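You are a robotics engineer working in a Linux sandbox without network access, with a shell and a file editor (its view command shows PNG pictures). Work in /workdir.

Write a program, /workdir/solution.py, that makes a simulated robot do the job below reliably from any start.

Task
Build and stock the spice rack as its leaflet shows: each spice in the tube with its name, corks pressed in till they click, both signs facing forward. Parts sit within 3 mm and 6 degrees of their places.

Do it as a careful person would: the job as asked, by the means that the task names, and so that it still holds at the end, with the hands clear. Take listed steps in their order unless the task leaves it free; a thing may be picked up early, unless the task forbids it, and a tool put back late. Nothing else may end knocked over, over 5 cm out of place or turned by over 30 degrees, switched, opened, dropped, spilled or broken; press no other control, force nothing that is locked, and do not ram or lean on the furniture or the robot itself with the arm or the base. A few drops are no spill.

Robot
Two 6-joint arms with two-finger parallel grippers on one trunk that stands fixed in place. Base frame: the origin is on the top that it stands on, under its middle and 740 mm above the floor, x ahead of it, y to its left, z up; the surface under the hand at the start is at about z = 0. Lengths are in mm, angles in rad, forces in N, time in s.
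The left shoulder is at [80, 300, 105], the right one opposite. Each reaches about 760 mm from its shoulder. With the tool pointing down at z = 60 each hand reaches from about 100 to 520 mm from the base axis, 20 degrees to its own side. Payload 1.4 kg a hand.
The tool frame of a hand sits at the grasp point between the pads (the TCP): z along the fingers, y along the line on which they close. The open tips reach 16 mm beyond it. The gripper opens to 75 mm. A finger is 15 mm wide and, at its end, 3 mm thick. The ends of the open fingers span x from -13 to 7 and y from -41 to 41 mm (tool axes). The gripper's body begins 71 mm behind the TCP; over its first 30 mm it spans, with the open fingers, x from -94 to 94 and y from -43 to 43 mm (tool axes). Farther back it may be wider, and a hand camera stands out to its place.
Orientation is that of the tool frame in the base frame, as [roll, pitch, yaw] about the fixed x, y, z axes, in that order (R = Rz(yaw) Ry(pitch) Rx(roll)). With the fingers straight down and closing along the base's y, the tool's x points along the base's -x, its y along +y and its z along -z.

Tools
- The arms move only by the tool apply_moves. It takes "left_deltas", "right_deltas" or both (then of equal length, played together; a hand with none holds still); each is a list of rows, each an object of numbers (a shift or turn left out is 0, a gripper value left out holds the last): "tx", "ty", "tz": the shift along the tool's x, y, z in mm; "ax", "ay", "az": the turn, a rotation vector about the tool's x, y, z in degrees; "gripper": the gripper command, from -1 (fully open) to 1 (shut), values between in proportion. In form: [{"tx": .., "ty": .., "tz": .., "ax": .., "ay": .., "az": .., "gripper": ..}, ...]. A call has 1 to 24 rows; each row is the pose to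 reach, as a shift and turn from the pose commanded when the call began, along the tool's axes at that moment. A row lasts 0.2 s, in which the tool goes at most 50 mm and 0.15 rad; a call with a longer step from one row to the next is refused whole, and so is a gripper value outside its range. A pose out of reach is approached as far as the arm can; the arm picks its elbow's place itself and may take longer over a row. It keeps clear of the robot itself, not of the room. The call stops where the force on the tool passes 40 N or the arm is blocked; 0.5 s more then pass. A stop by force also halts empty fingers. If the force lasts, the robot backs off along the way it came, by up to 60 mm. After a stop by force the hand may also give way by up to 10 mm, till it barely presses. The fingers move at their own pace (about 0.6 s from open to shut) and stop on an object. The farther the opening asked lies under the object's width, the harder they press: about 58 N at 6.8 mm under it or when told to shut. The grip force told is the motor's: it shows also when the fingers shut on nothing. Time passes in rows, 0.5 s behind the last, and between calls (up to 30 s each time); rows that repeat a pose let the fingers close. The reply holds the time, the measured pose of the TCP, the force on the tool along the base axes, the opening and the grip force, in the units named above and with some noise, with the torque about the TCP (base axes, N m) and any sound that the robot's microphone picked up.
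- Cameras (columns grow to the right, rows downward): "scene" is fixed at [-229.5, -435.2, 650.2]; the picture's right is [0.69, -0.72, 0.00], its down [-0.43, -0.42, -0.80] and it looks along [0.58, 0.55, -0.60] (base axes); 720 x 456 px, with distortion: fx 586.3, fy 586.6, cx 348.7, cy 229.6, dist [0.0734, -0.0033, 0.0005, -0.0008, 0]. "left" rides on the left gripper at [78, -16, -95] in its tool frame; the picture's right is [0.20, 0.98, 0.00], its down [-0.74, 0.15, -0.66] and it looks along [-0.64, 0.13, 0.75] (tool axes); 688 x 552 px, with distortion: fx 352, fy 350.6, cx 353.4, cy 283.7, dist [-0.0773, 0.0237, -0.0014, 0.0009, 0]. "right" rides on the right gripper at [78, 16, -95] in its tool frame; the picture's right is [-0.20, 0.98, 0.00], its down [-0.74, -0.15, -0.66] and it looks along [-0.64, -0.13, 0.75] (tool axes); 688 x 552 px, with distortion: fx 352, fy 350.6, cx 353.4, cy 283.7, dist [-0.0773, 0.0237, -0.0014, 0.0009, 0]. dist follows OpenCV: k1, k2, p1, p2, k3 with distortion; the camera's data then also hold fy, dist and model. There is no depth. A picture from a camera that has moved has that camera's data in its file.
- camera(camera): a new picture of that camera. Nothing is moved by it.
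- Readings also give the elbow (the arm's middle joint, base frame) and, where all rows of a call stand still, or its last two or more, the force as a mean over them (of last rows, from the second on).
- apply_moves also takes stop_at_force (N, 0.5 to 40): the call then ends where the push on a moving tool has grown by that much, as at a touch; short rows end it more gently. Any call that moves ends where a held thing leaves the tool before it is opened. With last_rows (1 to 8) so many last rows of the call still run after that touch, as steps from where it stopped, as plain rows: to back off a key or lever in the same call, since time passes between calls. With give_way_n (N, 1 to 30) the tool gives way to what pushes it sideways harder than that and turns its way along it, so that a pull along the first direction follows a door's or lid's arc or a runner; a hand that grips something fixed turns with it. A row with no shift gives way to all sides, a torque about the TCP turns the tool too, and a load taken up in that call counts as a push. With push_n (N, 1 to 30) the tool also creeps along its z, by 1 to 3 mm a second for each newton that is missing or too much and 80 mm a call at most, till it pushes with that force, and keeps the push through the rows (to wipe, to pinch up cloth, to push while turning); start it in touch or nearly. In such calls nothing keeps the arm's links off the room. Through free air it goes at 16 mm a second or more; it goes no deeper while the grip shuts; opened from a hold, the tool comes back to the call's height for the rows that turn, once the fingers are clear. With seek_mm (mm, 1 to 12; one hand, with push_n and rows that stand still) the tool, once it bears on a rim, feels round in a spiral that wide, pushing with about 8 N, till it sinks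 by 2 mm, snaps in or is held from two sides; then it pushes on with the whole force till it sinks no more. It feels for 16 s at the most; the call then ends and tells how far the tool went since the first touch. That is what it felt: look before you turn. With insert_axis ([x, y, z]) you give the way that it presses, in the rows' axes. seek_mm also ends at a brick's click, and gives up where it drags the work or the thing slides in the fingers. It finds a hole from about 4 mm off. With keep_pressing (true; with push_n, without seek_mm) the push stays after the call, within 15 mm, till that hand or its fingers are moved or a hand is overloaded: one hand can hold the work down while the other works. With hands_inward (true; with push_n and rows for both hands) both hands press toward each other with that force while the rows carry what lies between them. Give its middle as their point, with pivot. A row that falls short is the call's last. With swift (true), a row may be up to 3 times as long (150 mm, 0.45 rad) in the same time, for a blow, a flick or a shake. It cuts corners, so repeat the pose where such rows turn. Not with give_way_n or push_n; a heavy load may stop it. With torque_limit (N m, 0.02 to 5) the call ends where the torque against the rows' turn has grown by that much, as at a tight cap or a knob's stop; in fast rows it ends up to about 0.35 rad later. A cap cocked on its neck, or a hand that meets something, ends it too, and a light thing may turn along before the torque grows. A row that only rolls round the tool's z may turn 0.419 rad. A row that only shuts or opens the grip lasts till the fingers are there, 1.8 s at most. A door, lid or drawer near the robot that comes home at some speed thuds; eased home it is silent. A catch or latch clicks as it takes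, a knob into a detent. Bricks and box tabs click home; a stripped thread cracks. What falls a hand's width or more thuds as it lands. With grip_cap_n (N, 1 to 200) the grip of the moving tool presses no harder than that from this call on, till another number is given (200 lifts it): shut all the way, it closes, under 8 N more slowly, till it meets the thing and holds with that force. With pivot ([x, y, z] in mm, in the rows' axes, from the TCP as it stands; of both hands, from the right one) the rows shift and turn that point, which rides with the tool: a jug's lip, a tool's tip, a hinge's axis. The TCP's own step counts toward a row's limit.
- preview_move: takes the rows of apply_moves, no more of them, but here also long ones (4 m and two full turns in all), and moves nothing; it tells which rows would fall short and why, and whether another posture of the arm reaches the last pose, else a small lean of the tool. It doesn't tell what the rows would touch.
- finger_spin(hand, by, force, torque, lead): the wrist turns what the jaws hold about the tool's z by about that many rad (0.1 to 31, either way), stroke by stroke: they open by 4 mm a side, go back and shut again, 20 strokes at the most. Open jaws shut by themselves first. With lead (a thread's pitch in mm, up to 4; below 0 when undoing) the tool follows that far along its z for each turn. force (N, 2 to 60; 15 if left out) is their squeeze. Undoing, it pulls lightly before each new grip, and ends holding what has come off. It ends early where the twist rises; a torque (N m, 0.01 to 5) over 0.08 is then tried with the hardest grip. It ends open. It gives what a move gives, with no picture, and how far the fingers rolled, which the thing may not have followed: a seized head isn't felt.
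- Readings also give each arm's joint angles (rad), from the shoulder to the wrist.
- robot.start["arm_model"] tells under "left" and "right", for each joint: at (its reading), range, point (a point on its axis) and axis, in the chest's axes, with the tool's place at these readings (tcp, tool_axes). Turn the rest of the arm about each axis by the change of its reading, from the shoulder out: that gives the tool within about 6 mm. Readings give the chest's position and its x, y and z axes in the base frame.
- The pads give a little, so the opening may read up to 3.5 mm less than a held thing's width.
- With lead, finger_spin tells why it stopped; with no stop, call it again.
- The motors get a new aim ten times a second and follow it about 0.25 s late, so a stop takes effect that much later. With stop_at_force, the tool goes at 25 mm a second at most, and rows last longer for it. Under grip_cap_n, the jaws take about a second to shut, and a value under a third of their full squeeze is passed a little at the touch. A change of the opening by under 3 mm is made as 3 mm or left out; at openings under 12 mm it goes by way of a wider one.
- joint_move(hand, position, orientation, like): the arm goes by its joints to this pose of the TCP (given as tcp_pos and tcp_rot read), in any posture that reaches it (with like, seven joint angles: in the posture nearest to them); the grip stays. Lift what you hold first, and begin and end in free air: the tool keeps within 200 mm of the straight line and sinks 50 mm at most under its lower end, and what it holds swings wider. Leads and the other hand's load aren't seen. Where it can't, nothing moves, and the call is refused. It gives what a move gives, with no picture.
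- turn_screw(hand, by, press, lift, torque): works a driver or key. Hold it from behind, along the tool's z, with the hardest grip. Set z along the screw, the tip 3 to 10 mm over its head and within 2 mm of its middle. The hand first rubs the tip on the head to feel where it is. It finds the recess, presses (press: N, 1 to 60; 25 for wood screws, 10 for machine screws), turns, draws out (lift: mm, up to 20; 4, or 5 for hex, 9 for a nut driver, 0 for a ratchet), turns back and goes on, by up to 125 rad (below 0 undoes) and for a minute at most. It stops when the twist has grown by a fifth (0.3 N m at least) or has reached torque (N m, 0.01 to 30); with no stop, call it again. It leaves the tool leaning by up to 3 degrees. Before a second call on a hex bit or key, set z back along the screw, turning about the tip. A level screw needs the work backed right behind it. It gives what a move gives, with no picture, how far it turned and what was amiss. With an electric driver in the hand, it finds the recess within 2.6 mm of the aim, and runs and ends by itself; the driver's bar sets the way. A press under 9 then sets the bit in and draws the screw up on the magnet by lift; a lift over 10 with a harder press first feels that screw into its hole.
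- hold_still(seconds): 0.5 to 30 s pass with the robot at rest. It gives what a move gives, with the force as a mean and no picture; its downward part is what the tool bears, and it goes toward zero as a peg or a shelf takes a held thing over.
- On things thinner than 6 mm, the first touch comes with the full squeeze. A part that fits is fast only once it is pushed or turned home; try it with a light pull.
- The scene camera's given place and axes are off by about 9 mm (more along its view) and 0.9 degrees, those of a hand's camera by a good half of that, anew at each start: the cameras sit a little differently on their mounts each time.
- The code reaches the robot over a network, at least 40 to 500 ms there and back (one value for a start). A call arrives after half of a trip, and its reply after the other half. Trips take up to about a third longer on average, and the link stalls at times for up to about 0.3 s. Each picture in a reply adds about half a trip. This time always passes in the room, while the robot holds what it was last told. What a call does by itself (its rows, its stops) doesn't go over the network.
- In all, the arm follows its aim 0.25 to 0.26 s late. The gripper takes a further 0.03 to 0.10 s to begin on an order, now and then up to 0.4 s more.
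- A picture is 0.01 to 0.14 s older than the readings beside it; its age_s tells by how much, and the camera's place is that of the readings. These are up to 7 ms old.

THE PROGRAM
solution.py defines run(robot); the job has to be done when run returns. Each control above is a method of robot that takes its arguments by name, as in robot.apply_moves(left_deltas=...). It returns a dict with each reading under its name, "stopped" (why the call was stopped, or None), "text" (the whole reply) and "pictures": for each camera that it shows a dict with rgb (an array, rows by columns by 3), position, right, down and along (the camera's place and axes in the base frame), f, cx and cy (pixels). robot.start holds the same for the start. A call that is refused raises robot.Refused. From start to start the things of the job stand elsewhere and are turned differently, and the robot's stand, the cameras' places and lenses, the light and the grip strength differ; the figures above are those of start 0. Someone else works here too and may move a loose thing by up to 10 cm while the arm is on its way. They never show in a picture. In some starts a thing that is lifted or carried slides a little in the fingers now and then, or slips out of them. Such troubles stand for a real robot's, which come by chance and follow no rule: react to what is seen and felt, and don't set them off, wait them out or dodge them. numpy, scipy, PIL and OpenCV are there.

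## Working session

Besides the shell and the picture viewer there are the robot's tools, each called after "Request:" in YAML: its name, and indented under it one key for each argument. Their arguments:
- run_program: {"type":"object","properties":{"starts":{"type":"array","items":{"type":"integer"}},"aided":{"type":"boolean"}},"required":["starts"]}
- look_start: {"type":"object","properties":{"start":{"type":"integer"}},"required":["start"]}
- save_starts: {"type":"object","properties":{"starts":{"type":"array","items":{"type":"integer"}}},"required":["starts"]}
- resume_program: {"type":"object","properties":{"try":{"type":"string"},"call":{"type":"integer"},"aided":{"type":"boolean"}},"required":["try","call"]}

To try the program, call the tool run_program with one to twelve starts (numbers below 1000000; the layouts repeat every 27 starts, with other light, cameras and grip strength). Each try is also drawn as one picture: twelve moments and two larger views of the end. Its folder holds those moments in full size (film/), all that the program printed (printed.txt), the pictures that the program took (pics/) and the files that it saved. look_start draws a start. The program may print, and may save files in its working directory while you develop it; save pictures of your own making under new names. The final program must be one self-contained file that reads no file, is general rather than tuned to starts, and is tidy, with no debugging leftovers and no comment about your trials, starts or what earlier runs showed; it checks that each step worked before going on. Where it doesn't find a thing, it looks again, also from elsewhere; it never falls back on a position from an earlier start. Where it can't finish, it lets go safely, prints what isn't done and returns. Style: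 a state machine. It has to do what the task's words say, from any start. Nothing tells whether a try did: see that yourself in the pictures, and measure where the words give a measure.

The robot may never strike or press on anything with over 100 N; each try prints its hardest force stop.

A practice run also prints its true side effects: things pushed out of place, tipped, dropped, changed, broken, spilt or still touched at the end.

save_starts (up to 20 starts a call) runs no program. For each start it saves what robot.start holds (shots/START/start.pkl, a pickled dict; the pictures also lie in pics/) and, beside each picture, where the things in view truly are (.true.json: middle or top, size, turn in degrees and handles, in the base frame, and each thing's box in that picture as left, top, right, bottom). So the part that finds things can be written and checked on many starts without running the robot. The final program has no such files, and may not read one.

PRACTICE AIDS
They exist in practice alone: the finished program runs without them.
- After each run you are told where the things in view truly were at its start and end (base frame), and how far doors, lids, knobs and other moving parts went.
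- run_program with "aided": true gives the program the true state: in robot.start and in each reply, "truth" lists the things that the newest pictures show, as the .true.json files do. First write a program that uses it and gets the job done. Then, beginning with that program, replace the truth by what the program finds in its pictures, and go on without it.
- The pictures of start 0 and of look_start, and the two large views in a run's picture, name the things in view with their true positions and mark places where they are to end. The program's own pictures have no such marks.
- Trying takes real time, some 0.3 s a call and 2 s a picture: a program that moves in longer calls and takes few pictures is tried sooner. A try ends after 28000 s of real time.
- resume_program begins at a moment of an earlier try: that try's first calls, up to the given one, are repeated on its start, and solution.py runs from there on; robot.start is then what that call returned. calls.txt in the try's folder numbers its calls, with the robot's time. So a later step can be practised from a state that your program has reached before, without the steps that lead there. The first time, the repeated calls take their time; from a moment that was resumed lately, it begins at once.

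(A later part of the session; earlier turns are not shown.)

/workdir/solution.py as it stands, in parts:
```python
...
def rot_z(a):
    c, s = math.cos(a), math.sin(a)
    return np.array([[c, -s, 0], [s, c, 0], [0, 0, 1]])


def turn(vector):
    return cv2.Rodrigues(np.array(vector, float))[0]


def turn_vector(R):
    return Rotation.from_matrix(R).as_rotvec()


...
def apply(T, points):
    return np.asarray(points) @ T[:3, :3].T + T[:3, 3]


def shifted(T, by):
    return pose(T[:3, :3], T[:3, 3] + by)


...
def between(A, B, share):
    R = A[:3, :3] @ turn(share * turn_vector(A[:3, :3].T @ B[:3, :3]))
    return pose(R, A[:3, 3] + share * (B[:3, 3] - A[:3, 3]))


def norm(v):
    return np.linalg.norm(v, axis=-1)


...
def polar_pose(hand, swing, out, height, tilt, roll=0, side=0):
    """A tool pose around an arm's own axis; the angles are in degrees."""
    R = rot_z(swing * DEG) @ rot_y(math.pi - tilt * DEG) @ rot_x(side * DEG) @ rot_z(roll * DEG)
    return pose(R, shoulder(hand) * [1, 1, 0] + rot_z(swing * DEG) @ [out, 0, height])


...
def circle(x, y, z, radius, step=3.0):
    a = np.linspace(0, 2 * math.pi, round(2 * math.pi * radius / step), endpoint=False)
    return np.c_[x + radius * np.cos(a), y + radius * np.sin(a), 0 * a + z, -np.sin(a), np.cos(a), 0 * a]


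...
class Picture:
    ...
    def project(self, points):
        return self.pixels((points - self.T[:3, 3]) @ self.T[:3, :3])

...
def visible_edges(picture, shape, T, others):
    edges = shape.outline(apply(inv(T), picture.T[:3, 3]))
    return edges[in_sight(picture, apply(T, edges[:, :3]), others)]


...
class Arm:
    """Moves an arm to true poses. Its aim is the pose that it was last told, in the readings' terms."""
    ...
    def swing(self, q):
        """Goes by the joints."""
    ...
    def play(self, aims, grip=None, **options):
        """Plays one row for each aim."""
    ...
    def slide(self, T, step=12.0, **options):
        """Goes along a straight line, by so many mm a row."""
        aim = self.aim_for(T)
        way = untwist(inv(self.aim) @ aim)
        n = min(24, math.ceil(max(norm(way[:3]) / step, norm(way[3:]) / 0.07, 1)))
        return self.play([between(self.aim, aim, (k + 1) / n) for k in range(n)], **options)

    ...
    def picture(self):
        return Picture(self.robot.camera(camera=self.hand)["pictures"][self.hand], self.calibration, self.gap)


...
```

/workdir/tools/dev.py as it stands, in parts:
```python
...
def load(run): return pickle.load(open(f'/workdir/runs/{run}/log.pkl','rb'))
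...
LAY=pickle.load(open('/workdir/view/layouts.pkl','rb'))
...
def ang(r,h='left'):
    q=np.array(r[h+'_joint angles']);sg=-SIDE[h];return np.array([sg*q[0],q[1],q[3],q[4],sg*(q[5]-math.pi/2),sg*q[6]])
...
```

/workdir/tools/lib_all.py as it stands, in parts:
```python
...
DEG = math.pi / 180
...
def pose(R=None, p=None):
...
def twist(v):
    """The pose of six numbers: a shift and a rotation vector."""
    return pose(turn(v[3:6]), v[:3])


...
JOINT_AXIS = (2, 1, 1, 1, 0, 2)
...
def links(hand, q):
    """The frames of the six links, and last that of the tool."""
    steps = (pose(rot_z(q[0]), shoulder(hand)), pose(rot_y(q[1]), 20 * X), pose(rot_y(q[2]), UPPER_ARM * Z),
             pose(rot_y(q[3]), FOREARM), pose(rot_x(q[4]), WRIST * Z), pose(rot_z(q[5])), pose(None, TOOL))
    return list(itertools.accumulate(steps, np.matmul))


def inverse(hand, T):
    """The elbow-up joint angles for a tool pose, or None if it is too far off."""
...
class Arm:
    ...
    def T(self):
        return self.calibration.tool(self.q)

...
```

```bash
cd /workdir && for s in 2 9; do echo "--- $s"; sed -E 's/, \["left joints allow[^"]*"/,[/; s/, \["right joints allow[^"]*"/,[/' runs/008_start$s/printed.txt | cut -c1-260 | head -42; done; ls runs/008_start2
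```

```text
--- 2
== upright 1 left 28 4
seen 0.7 118 [3.6 0.8 0.2 0.2 0.1 0. ]
at grasp [-0.7 -0.5  0.6 -0.1 -0.  -0. ]
shut 10.9 54.8 [-0.1  0.2 -1.5  0.   0.1  0.1] [-1.4  1.9  0. ]
lifted 10.9 (None,[]) [-0.9  1.1 -2.5]
in hand 0.7 52 [ 1.   0.1 -0.8 -0.   1.2 -0. ]
in hand 0.7 52 [ 0.2  0.2 -0.3 -0.   0.1  0.1]
base 0.8 197 [ 0.7  1.2 -0.1 -0.2  0.5  0.1]
hover 4 [-0.   0.1 13.7 -0.   0.1  0. ] [-1.3 -1.  -1.9]
seek 17.8 [ 7.1 -1.4  8.1  2.9 -9.6  2.4] (None,[, 'the left tool went since the first touch: [-1.4, -1.0, -2.1]']) [4.5 0.8 8.4]
press [  7.8  -2.2   8.3   2.7 -10.4   2.3] (None,[]) [-1.1  3.  12.6]
open 24.2 (None,[])
== upright 2 left 28 29
seen 0.7 118 [ 3.3  0.9  0.2 -0.3  0.2  0.3]
at grasp [ 0.4  0.3  0.9 -0.  -0.1  0.2]
shut 10.9 55.3 [ 0.5  0.3  0.5  0.1 -0.1  0.1] [-2.3  2.1 -0.3]
lifted 10.9 (None,[]) [-2.4  2.6 -1.3]
in hand 0.7 55 [-0.6  0.2 -0.4  0.1 -0.3  0.2]
in hand 0.8 54 [ 0.1  0.1 -0.  -0.1  0.1 -0.1]
base 0.8 224 [-0.8  0.4 -0.2 -0.2  0.4  1.1]
hover 1 [-0.4 -0.1 13.7 -0.1  0.1  0.1] [-2.   0.8  0.2]
seek 5.2 [ 2.2  0.8  0.1  0.  -0.7 -0.1] ('stopped in row 6 (left hand): it sank and bears again, or is held from two sides; the commanded pose is now the measured one',[, 'the left tool went since the first touch: [1.6, 1.6, -11.0]', 'stopped in row 6 (left h
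press [ 2.  -0.5 -1.2 -0.1 -1.2 -0.4] (None,[]) [ 2.  -2.2 12.9]
open 24.2 (None,[])
== rail left 7 53
seen 0.8 186 [ 0.2 -1.7  1.1 -0.8  0.2 -0. ]
at grasp [-0.3  0.   1.6  0.  -0.3 -0.1]
shut 47.2 54.7 [-0.4  0.1  1.   0.2 -0.2 -0.1] [ 0.3 -0.8  0.1]
lifted 47.2 (None,[]) [ 0.4  0.2 -2. ]
in hand 0.8 164 [ 0.3  0.1 -1.   0.3  0.2 -0. ]
in hand 0.8 162 [ 0.  -0.2 -0.2  0.1  0.1 -0. ]
base 0.7 44 [-1.7 -0.5  0.1  0.   0.   0.4]
hover 4 [ 0.4  0.5 16.3  0.2 -0.4 -0.1] [4.  0.6 5.1]
seek 17.2 [ 0.5  2.5 14.7 -2.7 -4.7  0.4] (None,[, 'the left tool went since the first touch: [-1.3, 1.5, -0.1]']) [ 8.2 -2.4 10.3]
press [ 2.8  1.  10.4 -3.3 -5.9 -0.5] (None,[]) [ 0.8 -0.6 11.3]
open 60.5 (None,[])
== red tube left 21 78
seen 0.2 147 [-2.9  4.7 -0.  -0.3 -0.2  0. ]
at grasp [-0.6 -0.3  0.  -0.2  0.1 -0.1]
shut 48.0 52.6 [-0.4 -0.4  0.1 -0.2  0.1 -0.1] [-0.2  0.1  0.7]
lifted 48.0 (None,[]) [-0.9 -1.1 -3.3]
in hand 0.2 144 [ 0.3  1.  -3.  -0.5  1.1  0.2]
--- 9
== upright 1 left 28 4
seen 0.6 118 [ 4.3 -0.6  0.5 -0.4  0.2 -0.6]
at grasp [ 0.4  0.2  0.9  0.1 -0.3  0.1]
shut 11.2 50.0 [-0.1 -0.5  0.  -0.2  0.1  0.2] [-1.4  0.3  0.2]
lifted 11.2 (None,[]) [ 0.2 -0.4 -3.2]
in hand 0.6 55 [ 0.4  0.2 -0.6  0.2  1.1  0.3]
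in hand 0.8 54 [ 0.5  0.1 -0.  -0.3  0.6 -0.4]
base 0.8 195 [ 1.1 -0.2  1.  -0.2  0.3  0.2]
hover 2 [-0.4  0.1 14.1  0.  -0.1  0.1] [-0.7 -0.7  0.5]
seek 18.4 [ 6.9 -2.5 -5.1 -0.2 -5.1 -0.7] (None,[, 'the left tool went since the first touch: [1.7, -1.6, -1.9]']) [-0.1  1.3 10.3]
press [ 7.9 -2.5 -5.1 -0.1 -5.7 -0.5] (None,[]) [-4.4  1.3 11.6]
open 24.1 (None,[])
== upright 2 left 28 28
seen 0.8 118 [ 3.9  0.4  0.3  0.   0.3 -0.3]
at grasp [-0.3 -0.1  0.9  0.1 -0.1 -0.1]
shut 11.2 50.4 [-0.6 -0.2  0.1  0.1  0.1 -0.2] [-1.9 -0.1 -0.4]
lifted 11.2 (None,[]) [-1.1 -0.2 -3.2]
in hand 0.7 54 [ 0.4 -0.  -1.2  0.1  1.3  0.1]
in hand 0.6 52 [ 1.7 -0.1 -2.3 -0.1  1.7 -0.2]
base 0.9 237 [-0.1 -0.9  1.7 -0.2  0.3  1. ]
hover 4 [ 0.4 -0.7 14.  -0.2 -0.1  0.1] [ 1.1 -0.8 -0.2]
seek 5.8 [ 2.1 -1.9 -0.7 -0.7 -0.1  0.1] ('stopped in row 6 (left hand): it sank and bears again, or is held from two sides; the commanded pose is now the measured one',[, 'the left tool went since the first touch: [2.4, -0.8, -9.7]', 'stopped in row 6 (left h
press [ 2.3 -2.7 -2.4 -1.1 -0.9  0. ] (None,[]) [-1.8  0.3 11.9]
open 24.1 (None,[])
== rail left 14 53
Traceback (most recent call last):
  File "solution.py", line 1164, in run
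    try: job(robot)
         ~~~^^^^^^^
  File "solution.py", line 1189, in job
    arm.open_to(g.opening);travel(arm,shifted(plan.start@g.tool,APPROACH*Z),oth+[part])
                           ~~~~~~^^^^^^^^^^^^^^^^^^^^^^^^^^^^^^^^^^^^^^^^^^^^^^^^^^^^^^
  File "solution.py", line 1155, in travel
    r=arm.swing(q)
  File "solution.py", line 944, in swing
    reply = self.note(self.robot.joint_move(
                      ~~~~~~~~~~~~~~~~~~~~~^
calls.txt
film
film.png
log.pkl
pics
printed.txt
s00_upright1pre.png
s01_upright1lift.png
s02_upright1hover.png
s03_upright1seated.png
s04_upright1after.png
s05_upright2pre.png
s06_upright2lift.png
s07_upright2hover.png
s08_upright2seated.png
s09_upright2after.png
s10_railpre.png
s11_raillift.png
s12_railhover.png
s13_railseated.png
s14_railafter.png
s15_redtubepre.png
s16_redtubelift.png
s17_redtubehover.png
s18_redtubeseated.png
s19_redtubeafter.png
solution.py
```

View /workdir/runs/008_start2/film.png

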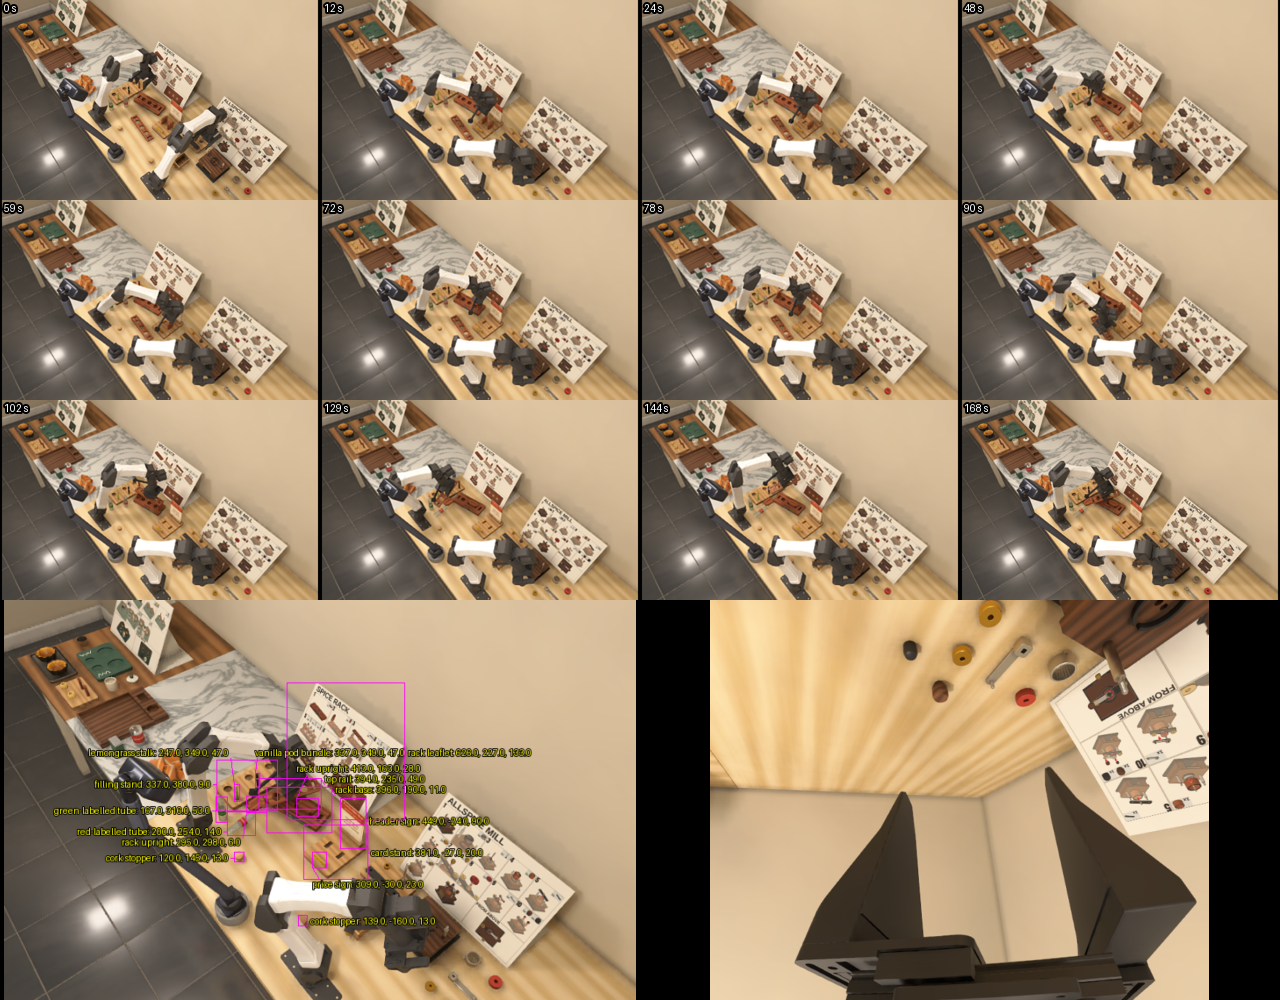

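```bash
cd /workdir && cat tools/mont.py; cat > tools/sheet.py <<'E'
import sys,glob,cv2,numpy as np
# sheet.py out cols scale crop(x0,y0,x1,y1|-) files...
out,cols,k,crop=sys.argv[1],int(sys.argv[2]),float(sys.argv[3]),sys.argv[4]
ims=[]
for f in sys.argv[5:]:
    im=cv2.imread(f)
    if crop!='-':
        x0,y0,x1,y1=map(int,crop.split(','));im=im[y0:y1,x0:x1]
    im=cv2.resize(im[::-1,::-1],None,fx=k,fy=k,interpolation=cv2.INTER_CUBIC if k>1 else cv2.INTER_AREA)
    cv2.putText(im,f.split('/')[-1][:-4],(4,14),0,0.5,(255,255,255),1,cv2.LINE_AA);ims.append(im)
while len(ims)%cols: ims.append(0*ims[0])
cv2.imwrite(out,np.vstack([np.hstack(ims[i:i+cols]) for i in range(0,len(ims),cols)]))
E
python tools/sheet.py view/a.png 3 1.3 170,80,540,400 runs/008_start2/s0[0-4]*.png runs/008_start2/s07*.png
```

```text
import sys, glob
from PIL import Image, ImageDraw
def mont(files, out, cols=3, scale=1.0):
    ims=[f if not isinstance(f,str) else Image.open(f).convert('RGB') for f in files]
    w=int(max(i.width for i in ims)*scale);h=int(max(i.height for i in ims)*scale)
    W=Image.new('RGB',(cols*w,((len(ims)+cols-1)//cols)*h))
    for k,im in enumerate(ims):
        im=im.resize((int(im.width*scale),int(im.height*scale)),Image.LANCZOS)
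        if isinstance(files[k],str): ImageDraw.Draw(im).text((3,3),files[k].split('/')[-1],fill=(255,0,255))
        W.paste(im,((k%cols)*w,(k//cols)*h))
    W.save(out)
if __name__=='__main__':
    mont(sys.argv[4:],sys.argv[1],int(sys.argv[2]),float(sys.argv[3]))
```

View /workdir/view/a.png

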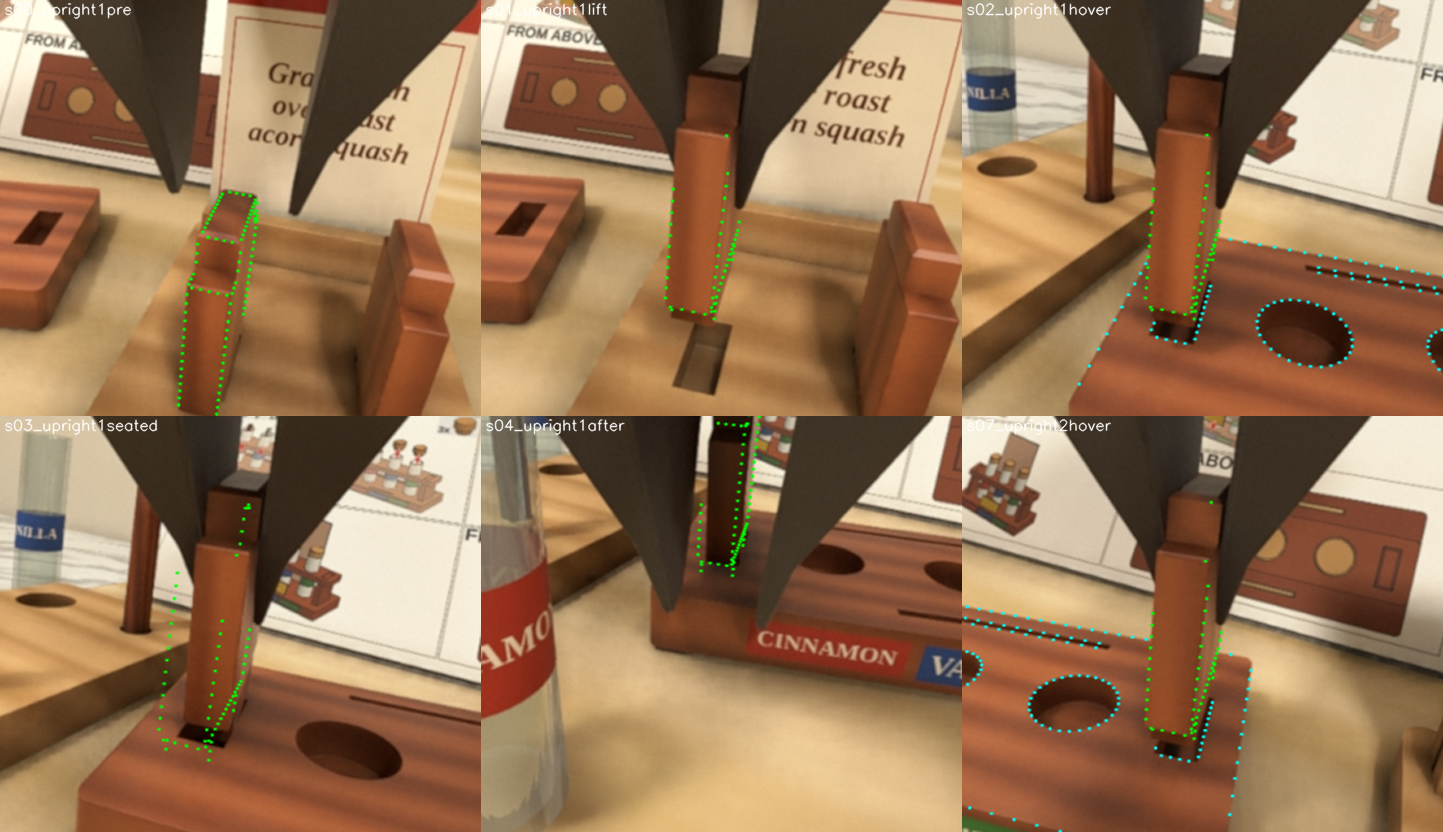

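```bash
cd /workdir && cat > tools/stiff.py <<'E'
from dev import *
def jac(h,q):
    F=links(h,q);p=F[-1][:3,3];J=np.zeros((6,6))
    for j in range(6):
        a=F[j][:3,JOINT_AXIS[j]];J[:3,j]=np.cross(a,p-F[j][:3,3])/1000;J[3:,j]=a
    return J
def rowpose(r): return twist(np.array([r.get(k,0) for k in ('tx','ty','tz','ax','ay','az')])*[1,1,1,DEG,DEG,DEG])
if __name__=='__main__':
  E=[];TT=[]
  for s in (2,9,13):
    L=load(f'008_start{s}');aim=None;h='left'
    for i,(n,k,r) in enumerate(L):
        if n=='camera': continue
        if n=='joint_move' and k['hand']==h: aim=pose(Rotation.from_euler('xyz',k['orientation']).as_matrix(),k['position'])
        elif n=='apply_moves' and h+'_deltas' in k and aim is not None:
            aim=aim@rowpose(k[h+'_deltas'][-1])
            if 'push_n' in k: aim=None
        q=ang(r,h);tau=jac(h,q).T@np.r_[r[h+'_force'],r[h+'_wrist_torque']]
        if s==2 and i<32: print(i,n,[x for x in k if x not in('left_deltas','position','like','orientation')],r['t'],r[h+'_tcp_pos'],np.degrees(q),'' if aim is None else np.degrees(inverse(h,aim)-q),tau)
        if aim is not None: E.append(inverse(h,aim)-q);TT.append(tau)
  E=np.array(E);TT=np.array(TT)
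  for j in range(6):
    A=np.c_[E[:,j],np.ones(len(E))];c=np.linalg.lstsq(A,TT[:,j],rcond=None)[0];print(j,c,np.std(A@c-TT[:,j]),np.std(TT[:,j]),np.degrees(np.percentile(E[:,j],[0,10,50,90,100])))
E
tools/py tools/stiff.py
```

```text
0 apply_moves [] 2.4 [359.2, 297.0, 209.4] [-0.17  1.32 83.42 76.78  0.62 -0.17]  [ 0.04  0.52  0.27 -0.21 -0.03 -0.  ]
1 joint_move ['hand'] 3.8 [195.5, 470.1, 260.5] [ 48.19 -26.59  96.77  73.91  -3.68   1.89] [ 0.23 -0.1   0.05  0.09  0.07 -0.01] [ 0.31 -0.14 -0.5  -0.38 -0.27  0.12]
2 apply_moves ['right_deltas'] 6.4 [195.2, 470.4, 260.5] [ 48.3  -26.59  96.77  73.91  -3.79   1.78] [ 0.12 -0.1   0.05  0.09  0.18  0.1 ] [ 0.08  0.09 -0.09 -0.14 -0.09  0.02]
3 joint_move ['hand'] 7.8 [195.2, 470.3, 260.5] [ 48.3  -26.59  96.77  73.91  -3.79   1.78] [ 0.12 -0.1   0.05  0.09  0.18  0.1 ] [ 0.2  -0.23 -0.45 -0.24 -0.16  0.02]
4 apply_moves [] 9.5 [195.0, 470.4, 260.5] [ 48.3  -26.59  96.77  73.91  -3.79   1.72] [ 0.12 -0.1   0.05  0.09  0.18  0.16] [-0.11 -0.07 -0.21 -0.13  0.1  -0.05]
5 joint_move ['hand'] 12.3 [370.1, -2.7, 127.9] [-49.68  24.18  75.69  60.28 -24.71 -45.89] [-0.02  0.52 -0.25  0.25 -0.35  0.08] [0.62 1.7  3.31 2.28 0.   0.35]
6 joint_move ['hand'] 13.2 [370.1, -3.5, 103.6] [-49.79  24.58  80.62  55.41 -24.82 -45.89] [ 0.09  0.07  0.55 -0.58 -0.24  0.08] [-0.31 -0.52 -0.75 -0.39  0.09 -0.05]
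8 apply_moves [] 14.3 [373.2, -1.1, 102.0] [-49.27  24.98  80.5   55.41 -24.82 -45.49] [-0.03  0.33 -0.37 -0.12 -0.22  0.09] [ 0.5   0.56  1.42  1.09 -0.11  0.14]
9 apply_moves [] 16.1 [374.7, -3.6, 62.4] [-49.39  26.13  87.89  46.41 -24.88 -45.49] [ 0.08  0.3   0.22 -0.22 -0.16  0.09] [-0.19 -0.1   0.09  0.16  0.06  0.01]
10 apply_moves [] 17.1 [374.5, -2.3, 59.5] [-49.39  26.3   88.18  46.18 -24.99 -45.49] [ 0.14  0.34  0.09 -0.15 -0.16  0.15] [-0.01 -0.13 -0.16 -0.07  0.02 -0.06]
11 apply_moves [] 18.1 [374.3, -3.3, 58.5] [-49.5   26.53  88.29  46.01 -24.99 -45.49] [ 0.26  0.11 -0.02  0.02 -0.16  0.15] [ 1.04  0.48  2.33  1.82 -0.35  0.33]
12 apply_moves [] 19.1 [375.1, -2.5, 58.5] [-49.27  26.53  88.29  46.01 -24.99 -45.49] [ 0.03  0.11 -0.02  0.02 -0.16  0.15] [ 0.18  0.07  0.63  0.51 -0.03  0.06]
13 apply_moves [] 21.4 [374.4, -1.6, 95.2] [-49.27  25.9   80.5   55.12 -24.88 -45.49] [-0.03 -0.58 -0.37  0.16 -0.16  0.09] [0.03 0.99 1.04 0.39 0.11 0.05]
15 joint_move ['hand'] 23.5 [373.6, -1.3, 118.2] [-49.39  26.01  75.11  60.62 -24.88 -45.38] [ 0.11 -0.14 -0.26  0.17  0.   -0.11] [-0.13  0.57 -0.41 -0.83  0.14 -0.13]
16 joint_move ['hand'] 24.9 [373.1, 276.4, 76.5] [ -9.68  -5.61 123.42  34.49 -14.91 -18.51] [ 0.23 -0.47  0.17 -0.05  0.43  0.21] [-0.4  -0.39 -1.85 -1.27  0.17 -0.2 ]
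18 apply_moves [] 26.2 [372.8, 277.3, 73.7] [ -9.11  -5.67 123.99  33.8  -14.22 -18.39] [ 0.09  0.42 -0.29  0.07  0.1   0.2 ] [-0.16 -0.39 -0.59 -0.21  0.02 -0.05]
19 apply_moves [] 27.2 [373.3, 277.3, 71.6] [ -9.22  -4.98 123.82  33.92 -14.39 -18.39] [ 0.26  0.02 -0.32  0.01  0.34  0.34] [ 0.08  0.33  0.66  0.31 -0.02  0.01]
20 apply_moves [] 28.2 [373.5, 278.0, 71.7] [ -8.88  -5.1  123.82  33.8  -13.82 -17.82] [ 0.06 -0.05 -0.4   0.1  -0.04 -0.09] [-0.09  0.15  0.37  0.25  0.04 -0.04]
21 apply_moves [] 29.2 [373.8, 277.9, 72.1] [ -9.    -4.98 123.7   33.92 -14.11 -18.22] [ 0.07 -0.28 -0.37  0.04  0.04  0.05] [0.08 1.24 2.78 1.49 0.05 0.05]
22 apply_moves [] 30.2 [373.6, 277.8, 72.6] [ -9.    -5.1  123.59  33.98 -14.11 -18.22] [ 0.05 -0.35 -0.25 -0.05  0.03  0.07] [-0.35  0.56  0.9   0.37  0.24 -0.04]
23 apply_moves ['push_n', 'insert_axis', 'seek_mm'] 48.0 [373.4, 273.0, 67.7] [-13.18 -11.29 134.01  21.49 -21.38 -21.6 ]  [ 0.53 -2.7  -4.22 -1.87 -0.77 -0.03]
24 apply_moves ['push_n', 'insert_axis'] 49.8 [372.7, 273.2, 67.0] [-13.29 -11.92 134.87  20.4  -21.38 -21.6 ]  [ 0.9  -3.7  -3.93 -1.08 -1.08  0.24]
26 apply_moves [] 51.0 [353.0, 264.4, 41.0] [-13.81  -9.4  136.19  22.98 -18.   -22.29]  [ 0.07 -0.83 -1.78 -0.99 -0.19  0.  ]
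27 apply_moves [] 52.4 [322.0, 257.2, 38.5] [-14.21  -9.   133.5   33.98 -13.59 -22.69]  [ 0.11  0.15  0.42  0.15 -0.13  0.05]
29 apply_moves [] 53.6 [321.5, 256.2, 38.2] [-13.98  -9.   133.5   33.98 -12.9  -22.4 ]  [-0.19 -0.05 -0.45 -0.42  0.14 -0.09]
30 joint_move ['hand'] 55.3 [321.7, 256.8, 96.6] [-13.92 -11.97 122.33  48.47 -12.9  -22.29] [-0.06 -0.37 -0.21  0.23  0.   -0.11] [ 0.01  0.47  0.8   0.23  0.05 -0.03]
31 joint_move ['hand'] 56.6 [369.9, -60.4, 127.2] [-54.32  24.01  79.3   46.98 -25.62 -50.08] [ 0.3   0.3  -0.31  0.02 -0.5  -0.3 ] [0.29 1.3  2.76 1.94 0.02 0.32]
0 [ 1.52 -0.04] 0.3418566873685453 0.3418796944682887 [-0.42 -0.12  0.09  0.26  0.33]
1 [-6.12  0.14] 0.6642051787431308 0.6650856751403439 [-0.76 -0.38  0.06  0.41  0.86]
2 [-137.57    0.09] 1.1024103232505547 1.3170067749680483 [-0.97 -0.44  0.    0.29  0.68]
3 [43.7   0.21] 0.891981167157664 0.9167789891294863 [-0.84 -0.44 -0.05  0.25  0.73]
4 [-8.84  0.04] 0.14135549704104072 0.15297594482941151 [-0.5  -0.23  0.05  0.35  2.17]
5 [-9.56  0.02] 0.13707532066940079 0.14072264953432767 [-0.54 -0.19  0.02  0.22  0.52]
```

```bash
cd /workdir && cat runs/008_start2/calls.txt | head -5 | cut -c1-200
cat > src/head.py <<'E'

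import pickle, base64, time, os
LOG=[]
class Rec:
    def __init__(s,r): s.r=r; s.start=r.start; s.Refused=r.Refused
    def __getattr__(s,n):
        def f(**k):
            o=getattr(s.r,n)(**k); LOG.append((n,k,o)); return o
        return f
def P(*a): print(*[np.round(x,1) if isinstance(x,(np.ndarray,float,np.floating)) else x for x in a])
def err(T,G): return np.r_[T[:3,3]-G[:3,3],np.degrees(turn_vector(T[:3,:3]@G[:3,:3].T))]
def tail(r): return ' '.join(l[:110] for l in r['text'].split('\n') if not l.startswith(('left_','right_','chest','t:')) and 'joints allow' not in l)
SHOTS=[];REC=[]
def shot(arm,tag,*sh):
    p=arm.picture();SHOTS.append((tag,p.rgb.copy()));return p
def mark(p,shape,T,others,col):
    for u,v in p.project(apply(T,visible_edges(p,shape,T,others)[:,:3])): cv2.circle(SHOTS[-1][1],(int(u*16),int(v*16)),10,col,-1,cv2.LINE_AA,4)
def run(robot):
    robot=Rec(robot)
    try: job(robot)
    finally:
        pickle.dump(LOG,open('log.pkl','wb'));pickle.dump(REC,open('rec.pkl','wb'))
        for i,(t,im) in enumerate(SHOTS): cv2.imwrite('s%02d_%s.png'%(i,t.replace(' ','')),im[...,::-1])
E
cat > src/e2.py <<'E'
def job(robot):
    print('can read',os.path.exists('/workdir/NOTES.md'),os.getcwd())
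    a=Arm(robot,'left');h='left'
    FK=lambda q:links(h,q)[-1]
    T=a.T;out=rot_z(a.q[0])@X
    a.slide(pose(turn(np.cross(out,Z)*20*DEG)@T[:3,:3],T[:3,3]+100*Z-40*out),grip=1)
    rng=np.random.default_rng(1)
    q0=inverse(h,polar_pose(h,-25,320,190,25));a.swing(q0)
    pats={'none':[0,0,0],'d1':[(-1)**k*1.3*(1-k/12) for k in range(13)],'d2':[(-1)**(k//2)*0.9*(1-(k//2)/10) for k in range(22)],
          'd3':[(-1)**k*2.2*(1-k/10) for k in range(11)],'d4':[(-1)**k*1.2*(1-k/22) for k in range(23)],'c1':[(-1)**k*1.0 for k in range(6)]+[0.5,0]}
    for rep in range(9):
        for name,pat in pats.items():
            q=q0+rng.normal(0,0.7*DEG,6)
            a.play([FK(q+x*DEG*np.array([.6,1,-1,.7,-.7,.6])) for x in pat]);REC.append((name,q,a.q.copy(),a.force))
    # statics
    for tilt,side,out in ((10,0,300),(30,0,320),(30,20,320)):
        T=polar_pose(h,-62,out,40,tilt,0,side);a.swing(inverse(h,shifted(T,90*Z)));a.swing(inverse(h,T))
        for d in ((0,0,-20),(0,0,-30),(0,0,-40),(0,0,-50),(0,0,-60),(8,0,-60),(0,8,-60),(-8,0,-60),(0,-8,-60),(0,0,-60),(0,0,-45),(0,0,-30),(0,0,0)):
            G=shifted(T,d);r=a.play([between(a.aim,G,.5),G,G,G,G,G]);REC.append(('push',inverse(h,G),a.q.copy(),a.force,r[h+'_wrist_torque']))
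            if r['stopped']: print(tail(r))
        a.swing(inverse(h,shifted(T,90*Z)))
E
cat lib/*.py src/head.py src/e2.py > solution.py; tools/py - <<'E'
from dev import *
for s in range(27):
    pts=[polar_pose('left',-62,o,0,10)[:2,3] for o in (300,330)]
    print(s,min((int(norm(np.array(t['centre'][:2])-p)),t['name'][:8]) for t in LAY[s] if 'centre' in t for p in pts),end='; ')
print(pts)
E
```

```text
1 2.4 s apply_moves
2 3.8 s joint_move
3 6.4 s apply_moves
4 7.8 s joint_move
5 9.5 s apply_moves
0 (12, 'cork sto'); 1 (58, 'cork sto'); 2 (47, 'top rail'); 3 (50, 'cork sto'); 4 (24, 'green-la'); 5 (10, 'cork sto'); 6 (92, 'cork sto'); 7 (48, 'top rail'); 8 (23, 'cork sto'); 9 (25, 'cork sto'); 10 (44, 'price si'); 11 (20, 'cork sto'); 12 (47, 'cork sto'); 13 (26, 'cork sto'); 14 (68, 'cork sto'); 15 (37, 'red-labe'); 16 (106, 'cork sto'); 17 (72, 'top rail'); 18 (69, 'cork sto'); 19 (39, 'green-la'); 20 (107, 'price si'); 21 (14, 'top rail'); 22 (114, 'cork sto'); 23 (162, 'price si'); 24 (50, 'cork sto'); 25 (60, 'top rail'); 26 (35, 'cork sto'); [array([200.84,  35.12]), array([214.93,   8.63])]
```

Request:
run_program:
  starts: [23,22]

```text
start 23: the program ran to its end; ended at 278 s after 104 calls; force stops 7, the hardest at 55 N; side effects: none; picture: runs/009_start23/film.png
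truly, at the start (base frame, mm): rack base middle [398.0, 364.0, 11.0], turned -94.0 degrees; top rail middle [156.0, 431.0, 6.0], turned 3.0 degrees; rack upright middle [363.0, 186.0, 42.0], turned -100.0 degrees; rack upright middle [354.0, 131.0, 42.0], turned -100.0 degrees; red-labelled tube middle [112.0, 498.0, 53.0], turned -172.0 degrees; long cinnamon bark middle [427.0, 549.0, 45.0], turned -90.0 degrees; blue-labelled tube middle [390.0, 658.0, 53.0], turned -83.0 degrees; vanilla pod bundle middle [337.0, 549.0, 47.0], turned -90.0 degrees; green-labelled tube middle [139.0, 549.0, 53.0], turned -28.0 degrees; lemongrass stalk middle [247.0, 549.0, 47.0], turned -90.0 degrees; header sign middle [431.0, 146.0, 90.0], turned -100.0 degrees; price sign middle [292.0, 170.0, 23.0], turned -100.0 degrees; cork stopper middle [221.0, 215.0, 13.0], turned 61.0 degrees; cork stopper middle [517.0, 109.0, 13.0], turned -15.0 degrees; cork stopper middle [190.0, 367.0, 13.0], turned -165.0 degrees; steel crank middle [367.0, -381.0, 9.0], turned -90.0 degrees
truly, at the end (base frame, mm): rack base middle [398.0, 364.0, 11.0], turned -94.0 degrees; top rail middle [156.0, 431.0, 6.0], turned 3.0 degrees; rack upright middle [363.0, 186.0, 42.0], turned -100.0 degrees; red-labelled tube middle [112.0, 498.0, 53.0], turned -172.0 degrees; long cinnamon bark middle [427.0, 549.0, 45.0], turned -90.0 degrees; blue-labelled tube middle [390.0, 658.0, 53.0], turned -83.0 degrees; vanilla pod bundle middle [337.0, 549.0, 47.0], turned -90.0 degrees; green-labelled tube middle [139.0, 549.0, 53.0], turned -28.0 degrees; lemongrass stalk middle [247.0, 549.0, 47.0], turned -90.0 degrees; header sign middle [431.0, 146.0, 90.0], turned -100.0 degrees; cork stopper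 middle [221.0, 215.0, 13.0], turned 61.0 degrees; cork stopper middle [517.0, 109.0, 13.0], turned -15.0 degrees; cork stopper middle [190.0, 367.0, 13.0], turned -165.0 degrees; steel crank middle [367.0, -381.0, 9.0], turned -90.0 degrees; catch drawer middle [265.0, -75.0, 20.0], turned -90.0 degrees; walnut mill box middle [402.0, -210.0, 67.0], turned -90.0 degrees
can read True /workdir/runs/009_start23
stops so far: 1, the hardest at 46 N stopped in row 3 (left hand): the force on the tool passed its limit at 46 N (the readings are from after the 
stops so far: 2, the hardest at 48 N stopped in row 3 (left hand): the force on the tool passed its limit at 48 N (the readings are from after the 
stops so far: 3, the hardest at 54 N stopped in row 3 (left hand): the force on the tool passed its limit at 54 N (the readings are from after the 
stops so far: 4, the hardest at 55 N stopped in row 3 (left hand): the force on the tool passed its limit at 55 N (the readings are from after the 
stops so far: 5, the hardest at 55 N stopped in row 3 (left hand): the force on the tool passed its limit at 55 N (the readings are from after the 
stops so far: 6, the hardest at 55 N stopped in row 3 (left hand): the force on the tool passed its limit at 52 N (the readings are from after the 
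stops so far: 7, the hardest at 55 N stopped in row 4 (left hand): the force on the tool passed its limit at 44 N (the readings are from after the

start 22: the program ran to its end; ended at 251 s after 104 calls; force stops 7, the hardest at 52 N; side effects: none; picture: runs/009_start22/film.png
truly, at the start (base frame, mm): rack base middle [400.0, 137.0, 11.0], turned -86.0 degrees; top rail middle [289.0, 112.0, 6.0], turned -91.0 degrees; rack upright middle [357.0, -76.0, 42.0], turned -92.0 degrees; rack upright middle [355.0, -132.0, 42.0], turned -92.0 degrees; red-labelled tube middle [204.0, 414.0, 53.0], turned 149.0 degrees; long cinnamon bark middle [435.0, 290.0, 45.0], turned -89.0 degrees; blue-labelled tube middle [363.0, 410.0, 53.0], turned -93.0 degrees; vanilla pod bundle middle [345.0, 289.0, 47.0], turned -89.0 degrees; green-labelled tube middle [150.0, 213.0, 53.0], turned -156.0 degrees; lemongrass stalk middle [255.0, 288.0, 47.0], turned -89.0 degrees; header sign middle [430.0, -107.0, 90.0], turned -92.0 degrees; price sign middle [289.0, -102.0, 23.0], turned -92.0 degrees; cork stopper middle [218.0, 148.0, 13.0], turned 60.0 degrees; cork stopper middle [137.0, -198.0, 13.0], turned -159.0 degrees; cork stopper middle [203.0, -146.0, 13.0], turned -134.0 degrees; iron bridge middle [410.0, -265.0, 27.0], turned -90.0 degrees
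truly, at the end (base frame, mm): rack base middle [400.0, 137.0, 11.0], turned -86.0 degrees; top rail middle [289.0, 112.0, 6.0], turned -91.0 degrees; rack upright middle [357.0, -76.0, 42.0], turned -92.0 degrees; rack upright middle [355.0, -132.0, 42.0], turned -92.0 degrees; red-labelled tube middle [204.0, 414.0, 53.0], turned 149.0 degrees; long cinnamon bark middle [435.0, 290.0, 45.0], turned -89.0 degrees; blue-labelled tube middle [363.0, 410.0, 53.0], turned -93.0 degrees; vanilla pod bundle middle [345.0, 289.0, 47.0], turned -89.0 degrees; green-labelled tube middle [150.0, 213.0, 53.0], turned -156.0 degrees; lemongrass stalk middle [255.0, 288.0, 47.0], turned -89.0 degrees; header sign middle [430.0, -107.0, 90.0], turned -92.0 degrees; price sign middle [289.0, -102.0, 23.0], turned -92.0 degrees; cork stopper middle [218.0, 148.0, 13.0], turned 60.0 degrees; cork stopper middle [137.0, -198.0, 13.0], turned -159.0 degrees; cork stopper middle [203.0, -146.0, 13.0], turned -134.0 degrees; iron bridge middle [410.0, -265.0, 27.0], turned -90.0 degrees
can read True /workdir/runs/009_start22
stops so far: 1, the hardest at 45 N stopped in row 3 (left hand): the force on the tool passed its limit at 45 N (the readings are from after the 
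stops so far: 2, the hardest at 48 N stopped in row 3 (left hand): the force on the tool passed its limit at 48 N (the readings are from after the 
stops so far: 3, the hardest at 48 N stopped in row 3 (left hand): the force on the tool passed its limit at 48 N (the readings are from after the 
stops so far: 4, the hardest at 48 N stopped in row 3 (left hand): the force on the tool passed its limit at 45 N (the readings are from after the 
stops so far: 5, the hardest at 52 N stopped in row 3 (left hand): the force on the tool passed its limit at 52 N (the readings are from after the 
stops so far: 6, the hardest at 52 N stopped in row 3 (left hand): the force on the tool passed its limit at 52 N (the readings are from after the 
stops so far: 7, the hardest at 52 N stopped in row 4 (left hand): the force on the tool passed its limit at 40 N (the readings are from after the
```

```bash
cd /workdir && tools/py - <<'E'
from stiff import *
for s in (23,22):
    R=pickle.load(open(f'runs/009_start{s}/rec.pkl','rb'))
    for name in ('none','d1','d2','d3','d4','c1'):
        E=np.degrees([r[1]-r[2] for r in R if r[0]==name]);D=np.array([links('left',r[2])[-1][:3,3]-links('left',r[1])[-1][:3,3] for r in R if r[0]==name])
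        print(s,name,'mean',E.mean(0),'sd',E.std(0),'xyz',D.mean(0),D.std(0))
R=pickle.load(open(f'runs/009_start23/rec.pkl','rb'))
L=load('009_start23');print([r['text'] for n,k,r in L if r['stopped']][0][-600:])
for i,r in enumerate([r for r in R if r[0]=='push']):
    if i%13 in (0,1,2,3,4) or i>=26:
        tau=jac('left',r[2]).T@np.r_[r[3],r[4]];print(i,np.degrees(r[1]-r[2]),'F',r[3],'tau',tau,links('left',r[2])[-1][:3,3].round(1))
E
```

```text
23 none mean [-0.04 -0.01  0.01 -0.06 -0.02 -0.05] sd [0.2  0.17 0.25 0.18 0.13 0.22] xyz [-0.09  0.26 -0.07] [0.84 0.75 1.72]
23 d1 mean [-0.02 -0.05 -0.02 -0.03 -0.03 -0.08] sd [0.09 0.11 0.16 0.12 0.12 0.14] xyz [-0.05  0.1  -0.42] [0.38 0.4  0.48]
23 d2 mean [-0.03 -0.06 -0.05 -0.   -0.03 -0.02] sd [0.08 0.11 0.15 0.14 0.11 0.07] xyz [-0.03  0.12 -0.59] [0.49 0.26 0.53]
23 d3 mean [-0.1  -0.1   0.07 -0.1  -0.02 -0.01] sd [0.13 0.08 0.08 0.07 0.12 0.1 ] xyz [ 0.14  0.5  -0.3 ] [0.33 0.53 0.25]
23 d4 mean [-0.02 -0.05 -0.03 -0.05 -0.06 -0.05] sd [0.08 0.08 0.11 0.12 0.1  0.06] xyz [-0.2   0.08 -0.48] [0.32 0.2  0.42]
23 c1 mean [-0.03  0.02 -0.04 -0.1   0.   -0.01] sd [0.08 0.09 0.15 0.12 0.1  0.07] xyz [-0.43  0.4  -0.25] [0.36 0.39 0.62]
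22 none mean [-0.06 -0.05  0.09 -0.09 -0.08 -0.04] sd [0.16 0.25 0.22 0.16 0.17 0.3 ] xyz [0.06 0.12 0.11] [0.69 0.71 1.24]
22 d1 mean [ 0.04 -0.09  0.07 -0.13 -0.01  0.01] sd [0.11 0.09 0.16 0.11 0.08 0.09] xyz [-0.27 -0.16 -0.25] [0.33 0.51 0.61]
22 d2 mean [ 0.02 -0.02  0.    0.02 -0.06 -0.02] sd [0.06 0.13 0.14 0.14 0.13 0.07] xyz [ 0.02 -0.26 -0.08] [0.65 0.42 0.37]
22 d3 mean [-0.08  0.05 -0.16 -0.02 -0.01 -0.05] sd [0.08 0.11 0.14 0.17 0.09 0.11] xyz [-0.39  0.66 -0.59] [0.43 0.39 0.47]
22 d4 mean [-0.03 -0.01  0.03 -0.08 -0.02 -0.06] sd [0.08 0.14 0.2  0.15 0.11 0.12] xyz [-0.13  0.23  0.03] [0.52 0.34 0.48]
22 c1 mean [-0.06 -0.12  0.01 -0.12 -0.01 -0.14] sd [0.14 0.13 0.19 0.11 0.08 0.19] xyz [-0.06  0.49 -0.7 ] [0.55 0.76 0.6 ]
6, -0.026, -3.142]
right_force: [0.4, 0.6, -0.5]
right_wrist_torque: [-0.02, 0.0, -0.01]
right_finger_gap: 74.9
right_gripper_force: 0.0
right_joint angles: [0.009, 0.093, 0.0, 1.738, 1.337, 1.566, 0.009]
right_elbow: [103.9, -300.1, 368.1]
left joints allow a turn about the tool's z of: [2.094, -2.094]
chest position: [-0.0, 0.1, 104.9]
chest axes: [[1.0, 0.0, 0.0], [0.0, 1.0, 0.0], [0.0, 0.0, 1.0]]
stops so far: 1, the hardest at 46 N
stopped in row 3 (left hand): the force on the tool passed its limit at 46 N (the readings are from after the stop); the commanded pose is now the measured one
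0 [ 0.22  0.32  0.16 -0.3   0.13  0.52] F [-0.6 -0.3  0.8] tau [-0.17 -0.17 -0.13  0.06  0.12 -0.06] [199.8  34.4  22.2]
1 [ 0.22  1.07  1.23 -2.07 -0.1   0.4 ] F [-0.9 -0.8  7.8] tau [-0.34 -2.01 -1.7   0.13  0.13 -0.05] [199.4  34.   20.2]
2 [ 0.22  2.08  2.4  -4.19 -0.1   0.4 ] F [ 0.8 -2.9 14.4] tau [-0.17 -3.98 -4.03 -0.4   0.08 -0.05] [199.5  33.9  19.7]
3 [ 0.22  3.46  3.14 -5.86 -0.1   0.52] F [-1.  -1.5 22.1] tau [-0.49 -5.85 -5.02  0.18  0.27 -0.06] [199.5  33.6  19.3]
4 [ 0.22  4.93  3.75 -7.7  -0.1   0.52] F [-1.   0.  27.9] tau [-0.26 -7.24 -5.82  0.57  0.16 -0.05] [199.2  34.2  18.6]
13 [ 0.28  0.62  0.56 -1.07  0.3   0.29] F [-0.1  0.   4.8] tau [ 0.01 -1.36 -1.38 -0.31 -0.02 -0.03] [209.4  17.   24.7]
14 [ 0.22  1.85  1.83 -3.51  0.3   0.29] F [-1.5  0.7 12.6] tau [-0.25 -3.31 -3.06 -0.38  0.11 -0.09] [209.7  17.2  24.3]
15 [ 0.11  3.6   2.34 -5.25  0.01  0.29] F [-4.1  7.2 21.9] tau [-0.03 -5.39 -3.4   0.54  0.02 -0.05] [209.3  17.6  23.5]
16 [ 0.11  4.83  2.99 -7.14  0.13  0.29] F [-5.6 10.1 29.1] tau [-0.05 -7.18 -4.37  0.71  0.03 -0.03] [209.3  18.3  20.4]
17 [  0.28   7.33   4.53 -11.63   0.18   0.4 ] F [-0.5  2.2  3.6] tau [ 0.11 -0.76 -0.23  0.33 -0.07  0.09] [206.9  20.9  24.7]
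26 [ 0.19  0.29  0.1  -0.02  0.36  0.29] F [-0.1 -0.6  1.8] tau [-0.11 -0.48 -0.56 -0.12  0.11 -0.06] [210.5  16.6  21.6]
27 [-0.1   1.54  0.88 -1.88 -0.61  0.29] F [0.1 3.  7.5] tau [ 0.47 -1.8  -1.11  0.25  0.12 -0.1 ] [209.4  16.5  20.8]
28 [-0.5   2.78  1.69 -3.82 -1.42  0.4 ] F [ 2.3  5.5 16. ] tau [ 1.47 -4.12 -3.18 -0.05  0.16 -0.17] [209.2  16.6  19.8]
29 [-1.24  4.19  2.19 -5.5  -2.51  0.52] F [ 0.6 12.  22.8] tau [ 1.89 -5.5  -2.89  0.91  0.47 -0.27] [210.   17.4  18.7]
30 [-1.81  5.25  2.54 -7.15 -3.59  0.69] F [ 1.2 15.3 28.1] tau [ 2.46 -6.75 -3.48  1.08  0.59 -0.25] [209.3  18.4  15. ]
31 [-1.57  5.23  2.07 -7.21 -4.67  1.79] F [-1.9 15.6 26.5] tau [ 1.76 -6.24 -2.31  1.61  0.97 -0.4 ] [210.8  18.5  14.8]
32 [-1.69  4.69  2.62 -5.24 -4.75  1.73] F [ 2.  13.2 25.9] tau [ 2.47 -6.33 -3.76  0.58  0.66 -0.34] [209.8  19.   15.8]
33 [-2.5   5.41  2.69 -6.37 -2.94  0.93] F [ 4.1 16.2 30.2] tau [ 3.46 -7.61 -4.76  0.4   0.27 -0.15] [208.7  17.6  16.1]
34 [-2.3   6.    2.01 -8.3  -2.83  1.19] F [ 0.2 19.7 30.4] tau [ 2.92 -7.23 -2.79  1.76  0.46 -0.25] [209.1  17.6  14.9]
35 [-1.7   5.25  2.66 -7.03 -3.19  2.01] F [ 1.3 14.4 28.8] tau [ 2.57 -6.99 -3.9   0.92  0.59 -0.46] [209.6  17.4  15.6]
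36 [-1.53  3.62  1.35 -3.74 -2.73  1.89] F [ 0.6 11.2 18.6] tau [ 1.86 -4.53 -2.17  0.8   0.39 -0.26] [210.1  17.3  19.3]
37 [-0.73  1.65  0.36 -1.08 -1.42  1.2 ] F [-0.6  5.7  7.4] tau [ 0.72 -1.74 -0.4   0.62  0.21 -0.14] [210.   16.7  20.8]
38 [-0.1  -0.06 -0.44  0.3  -0.39  0.29] F [ 0.7  0.7 -1.9] tau [ 0.28  0.52  0.54  0.1  -0.18  0.06] [208.7  18.3  38.2]
```

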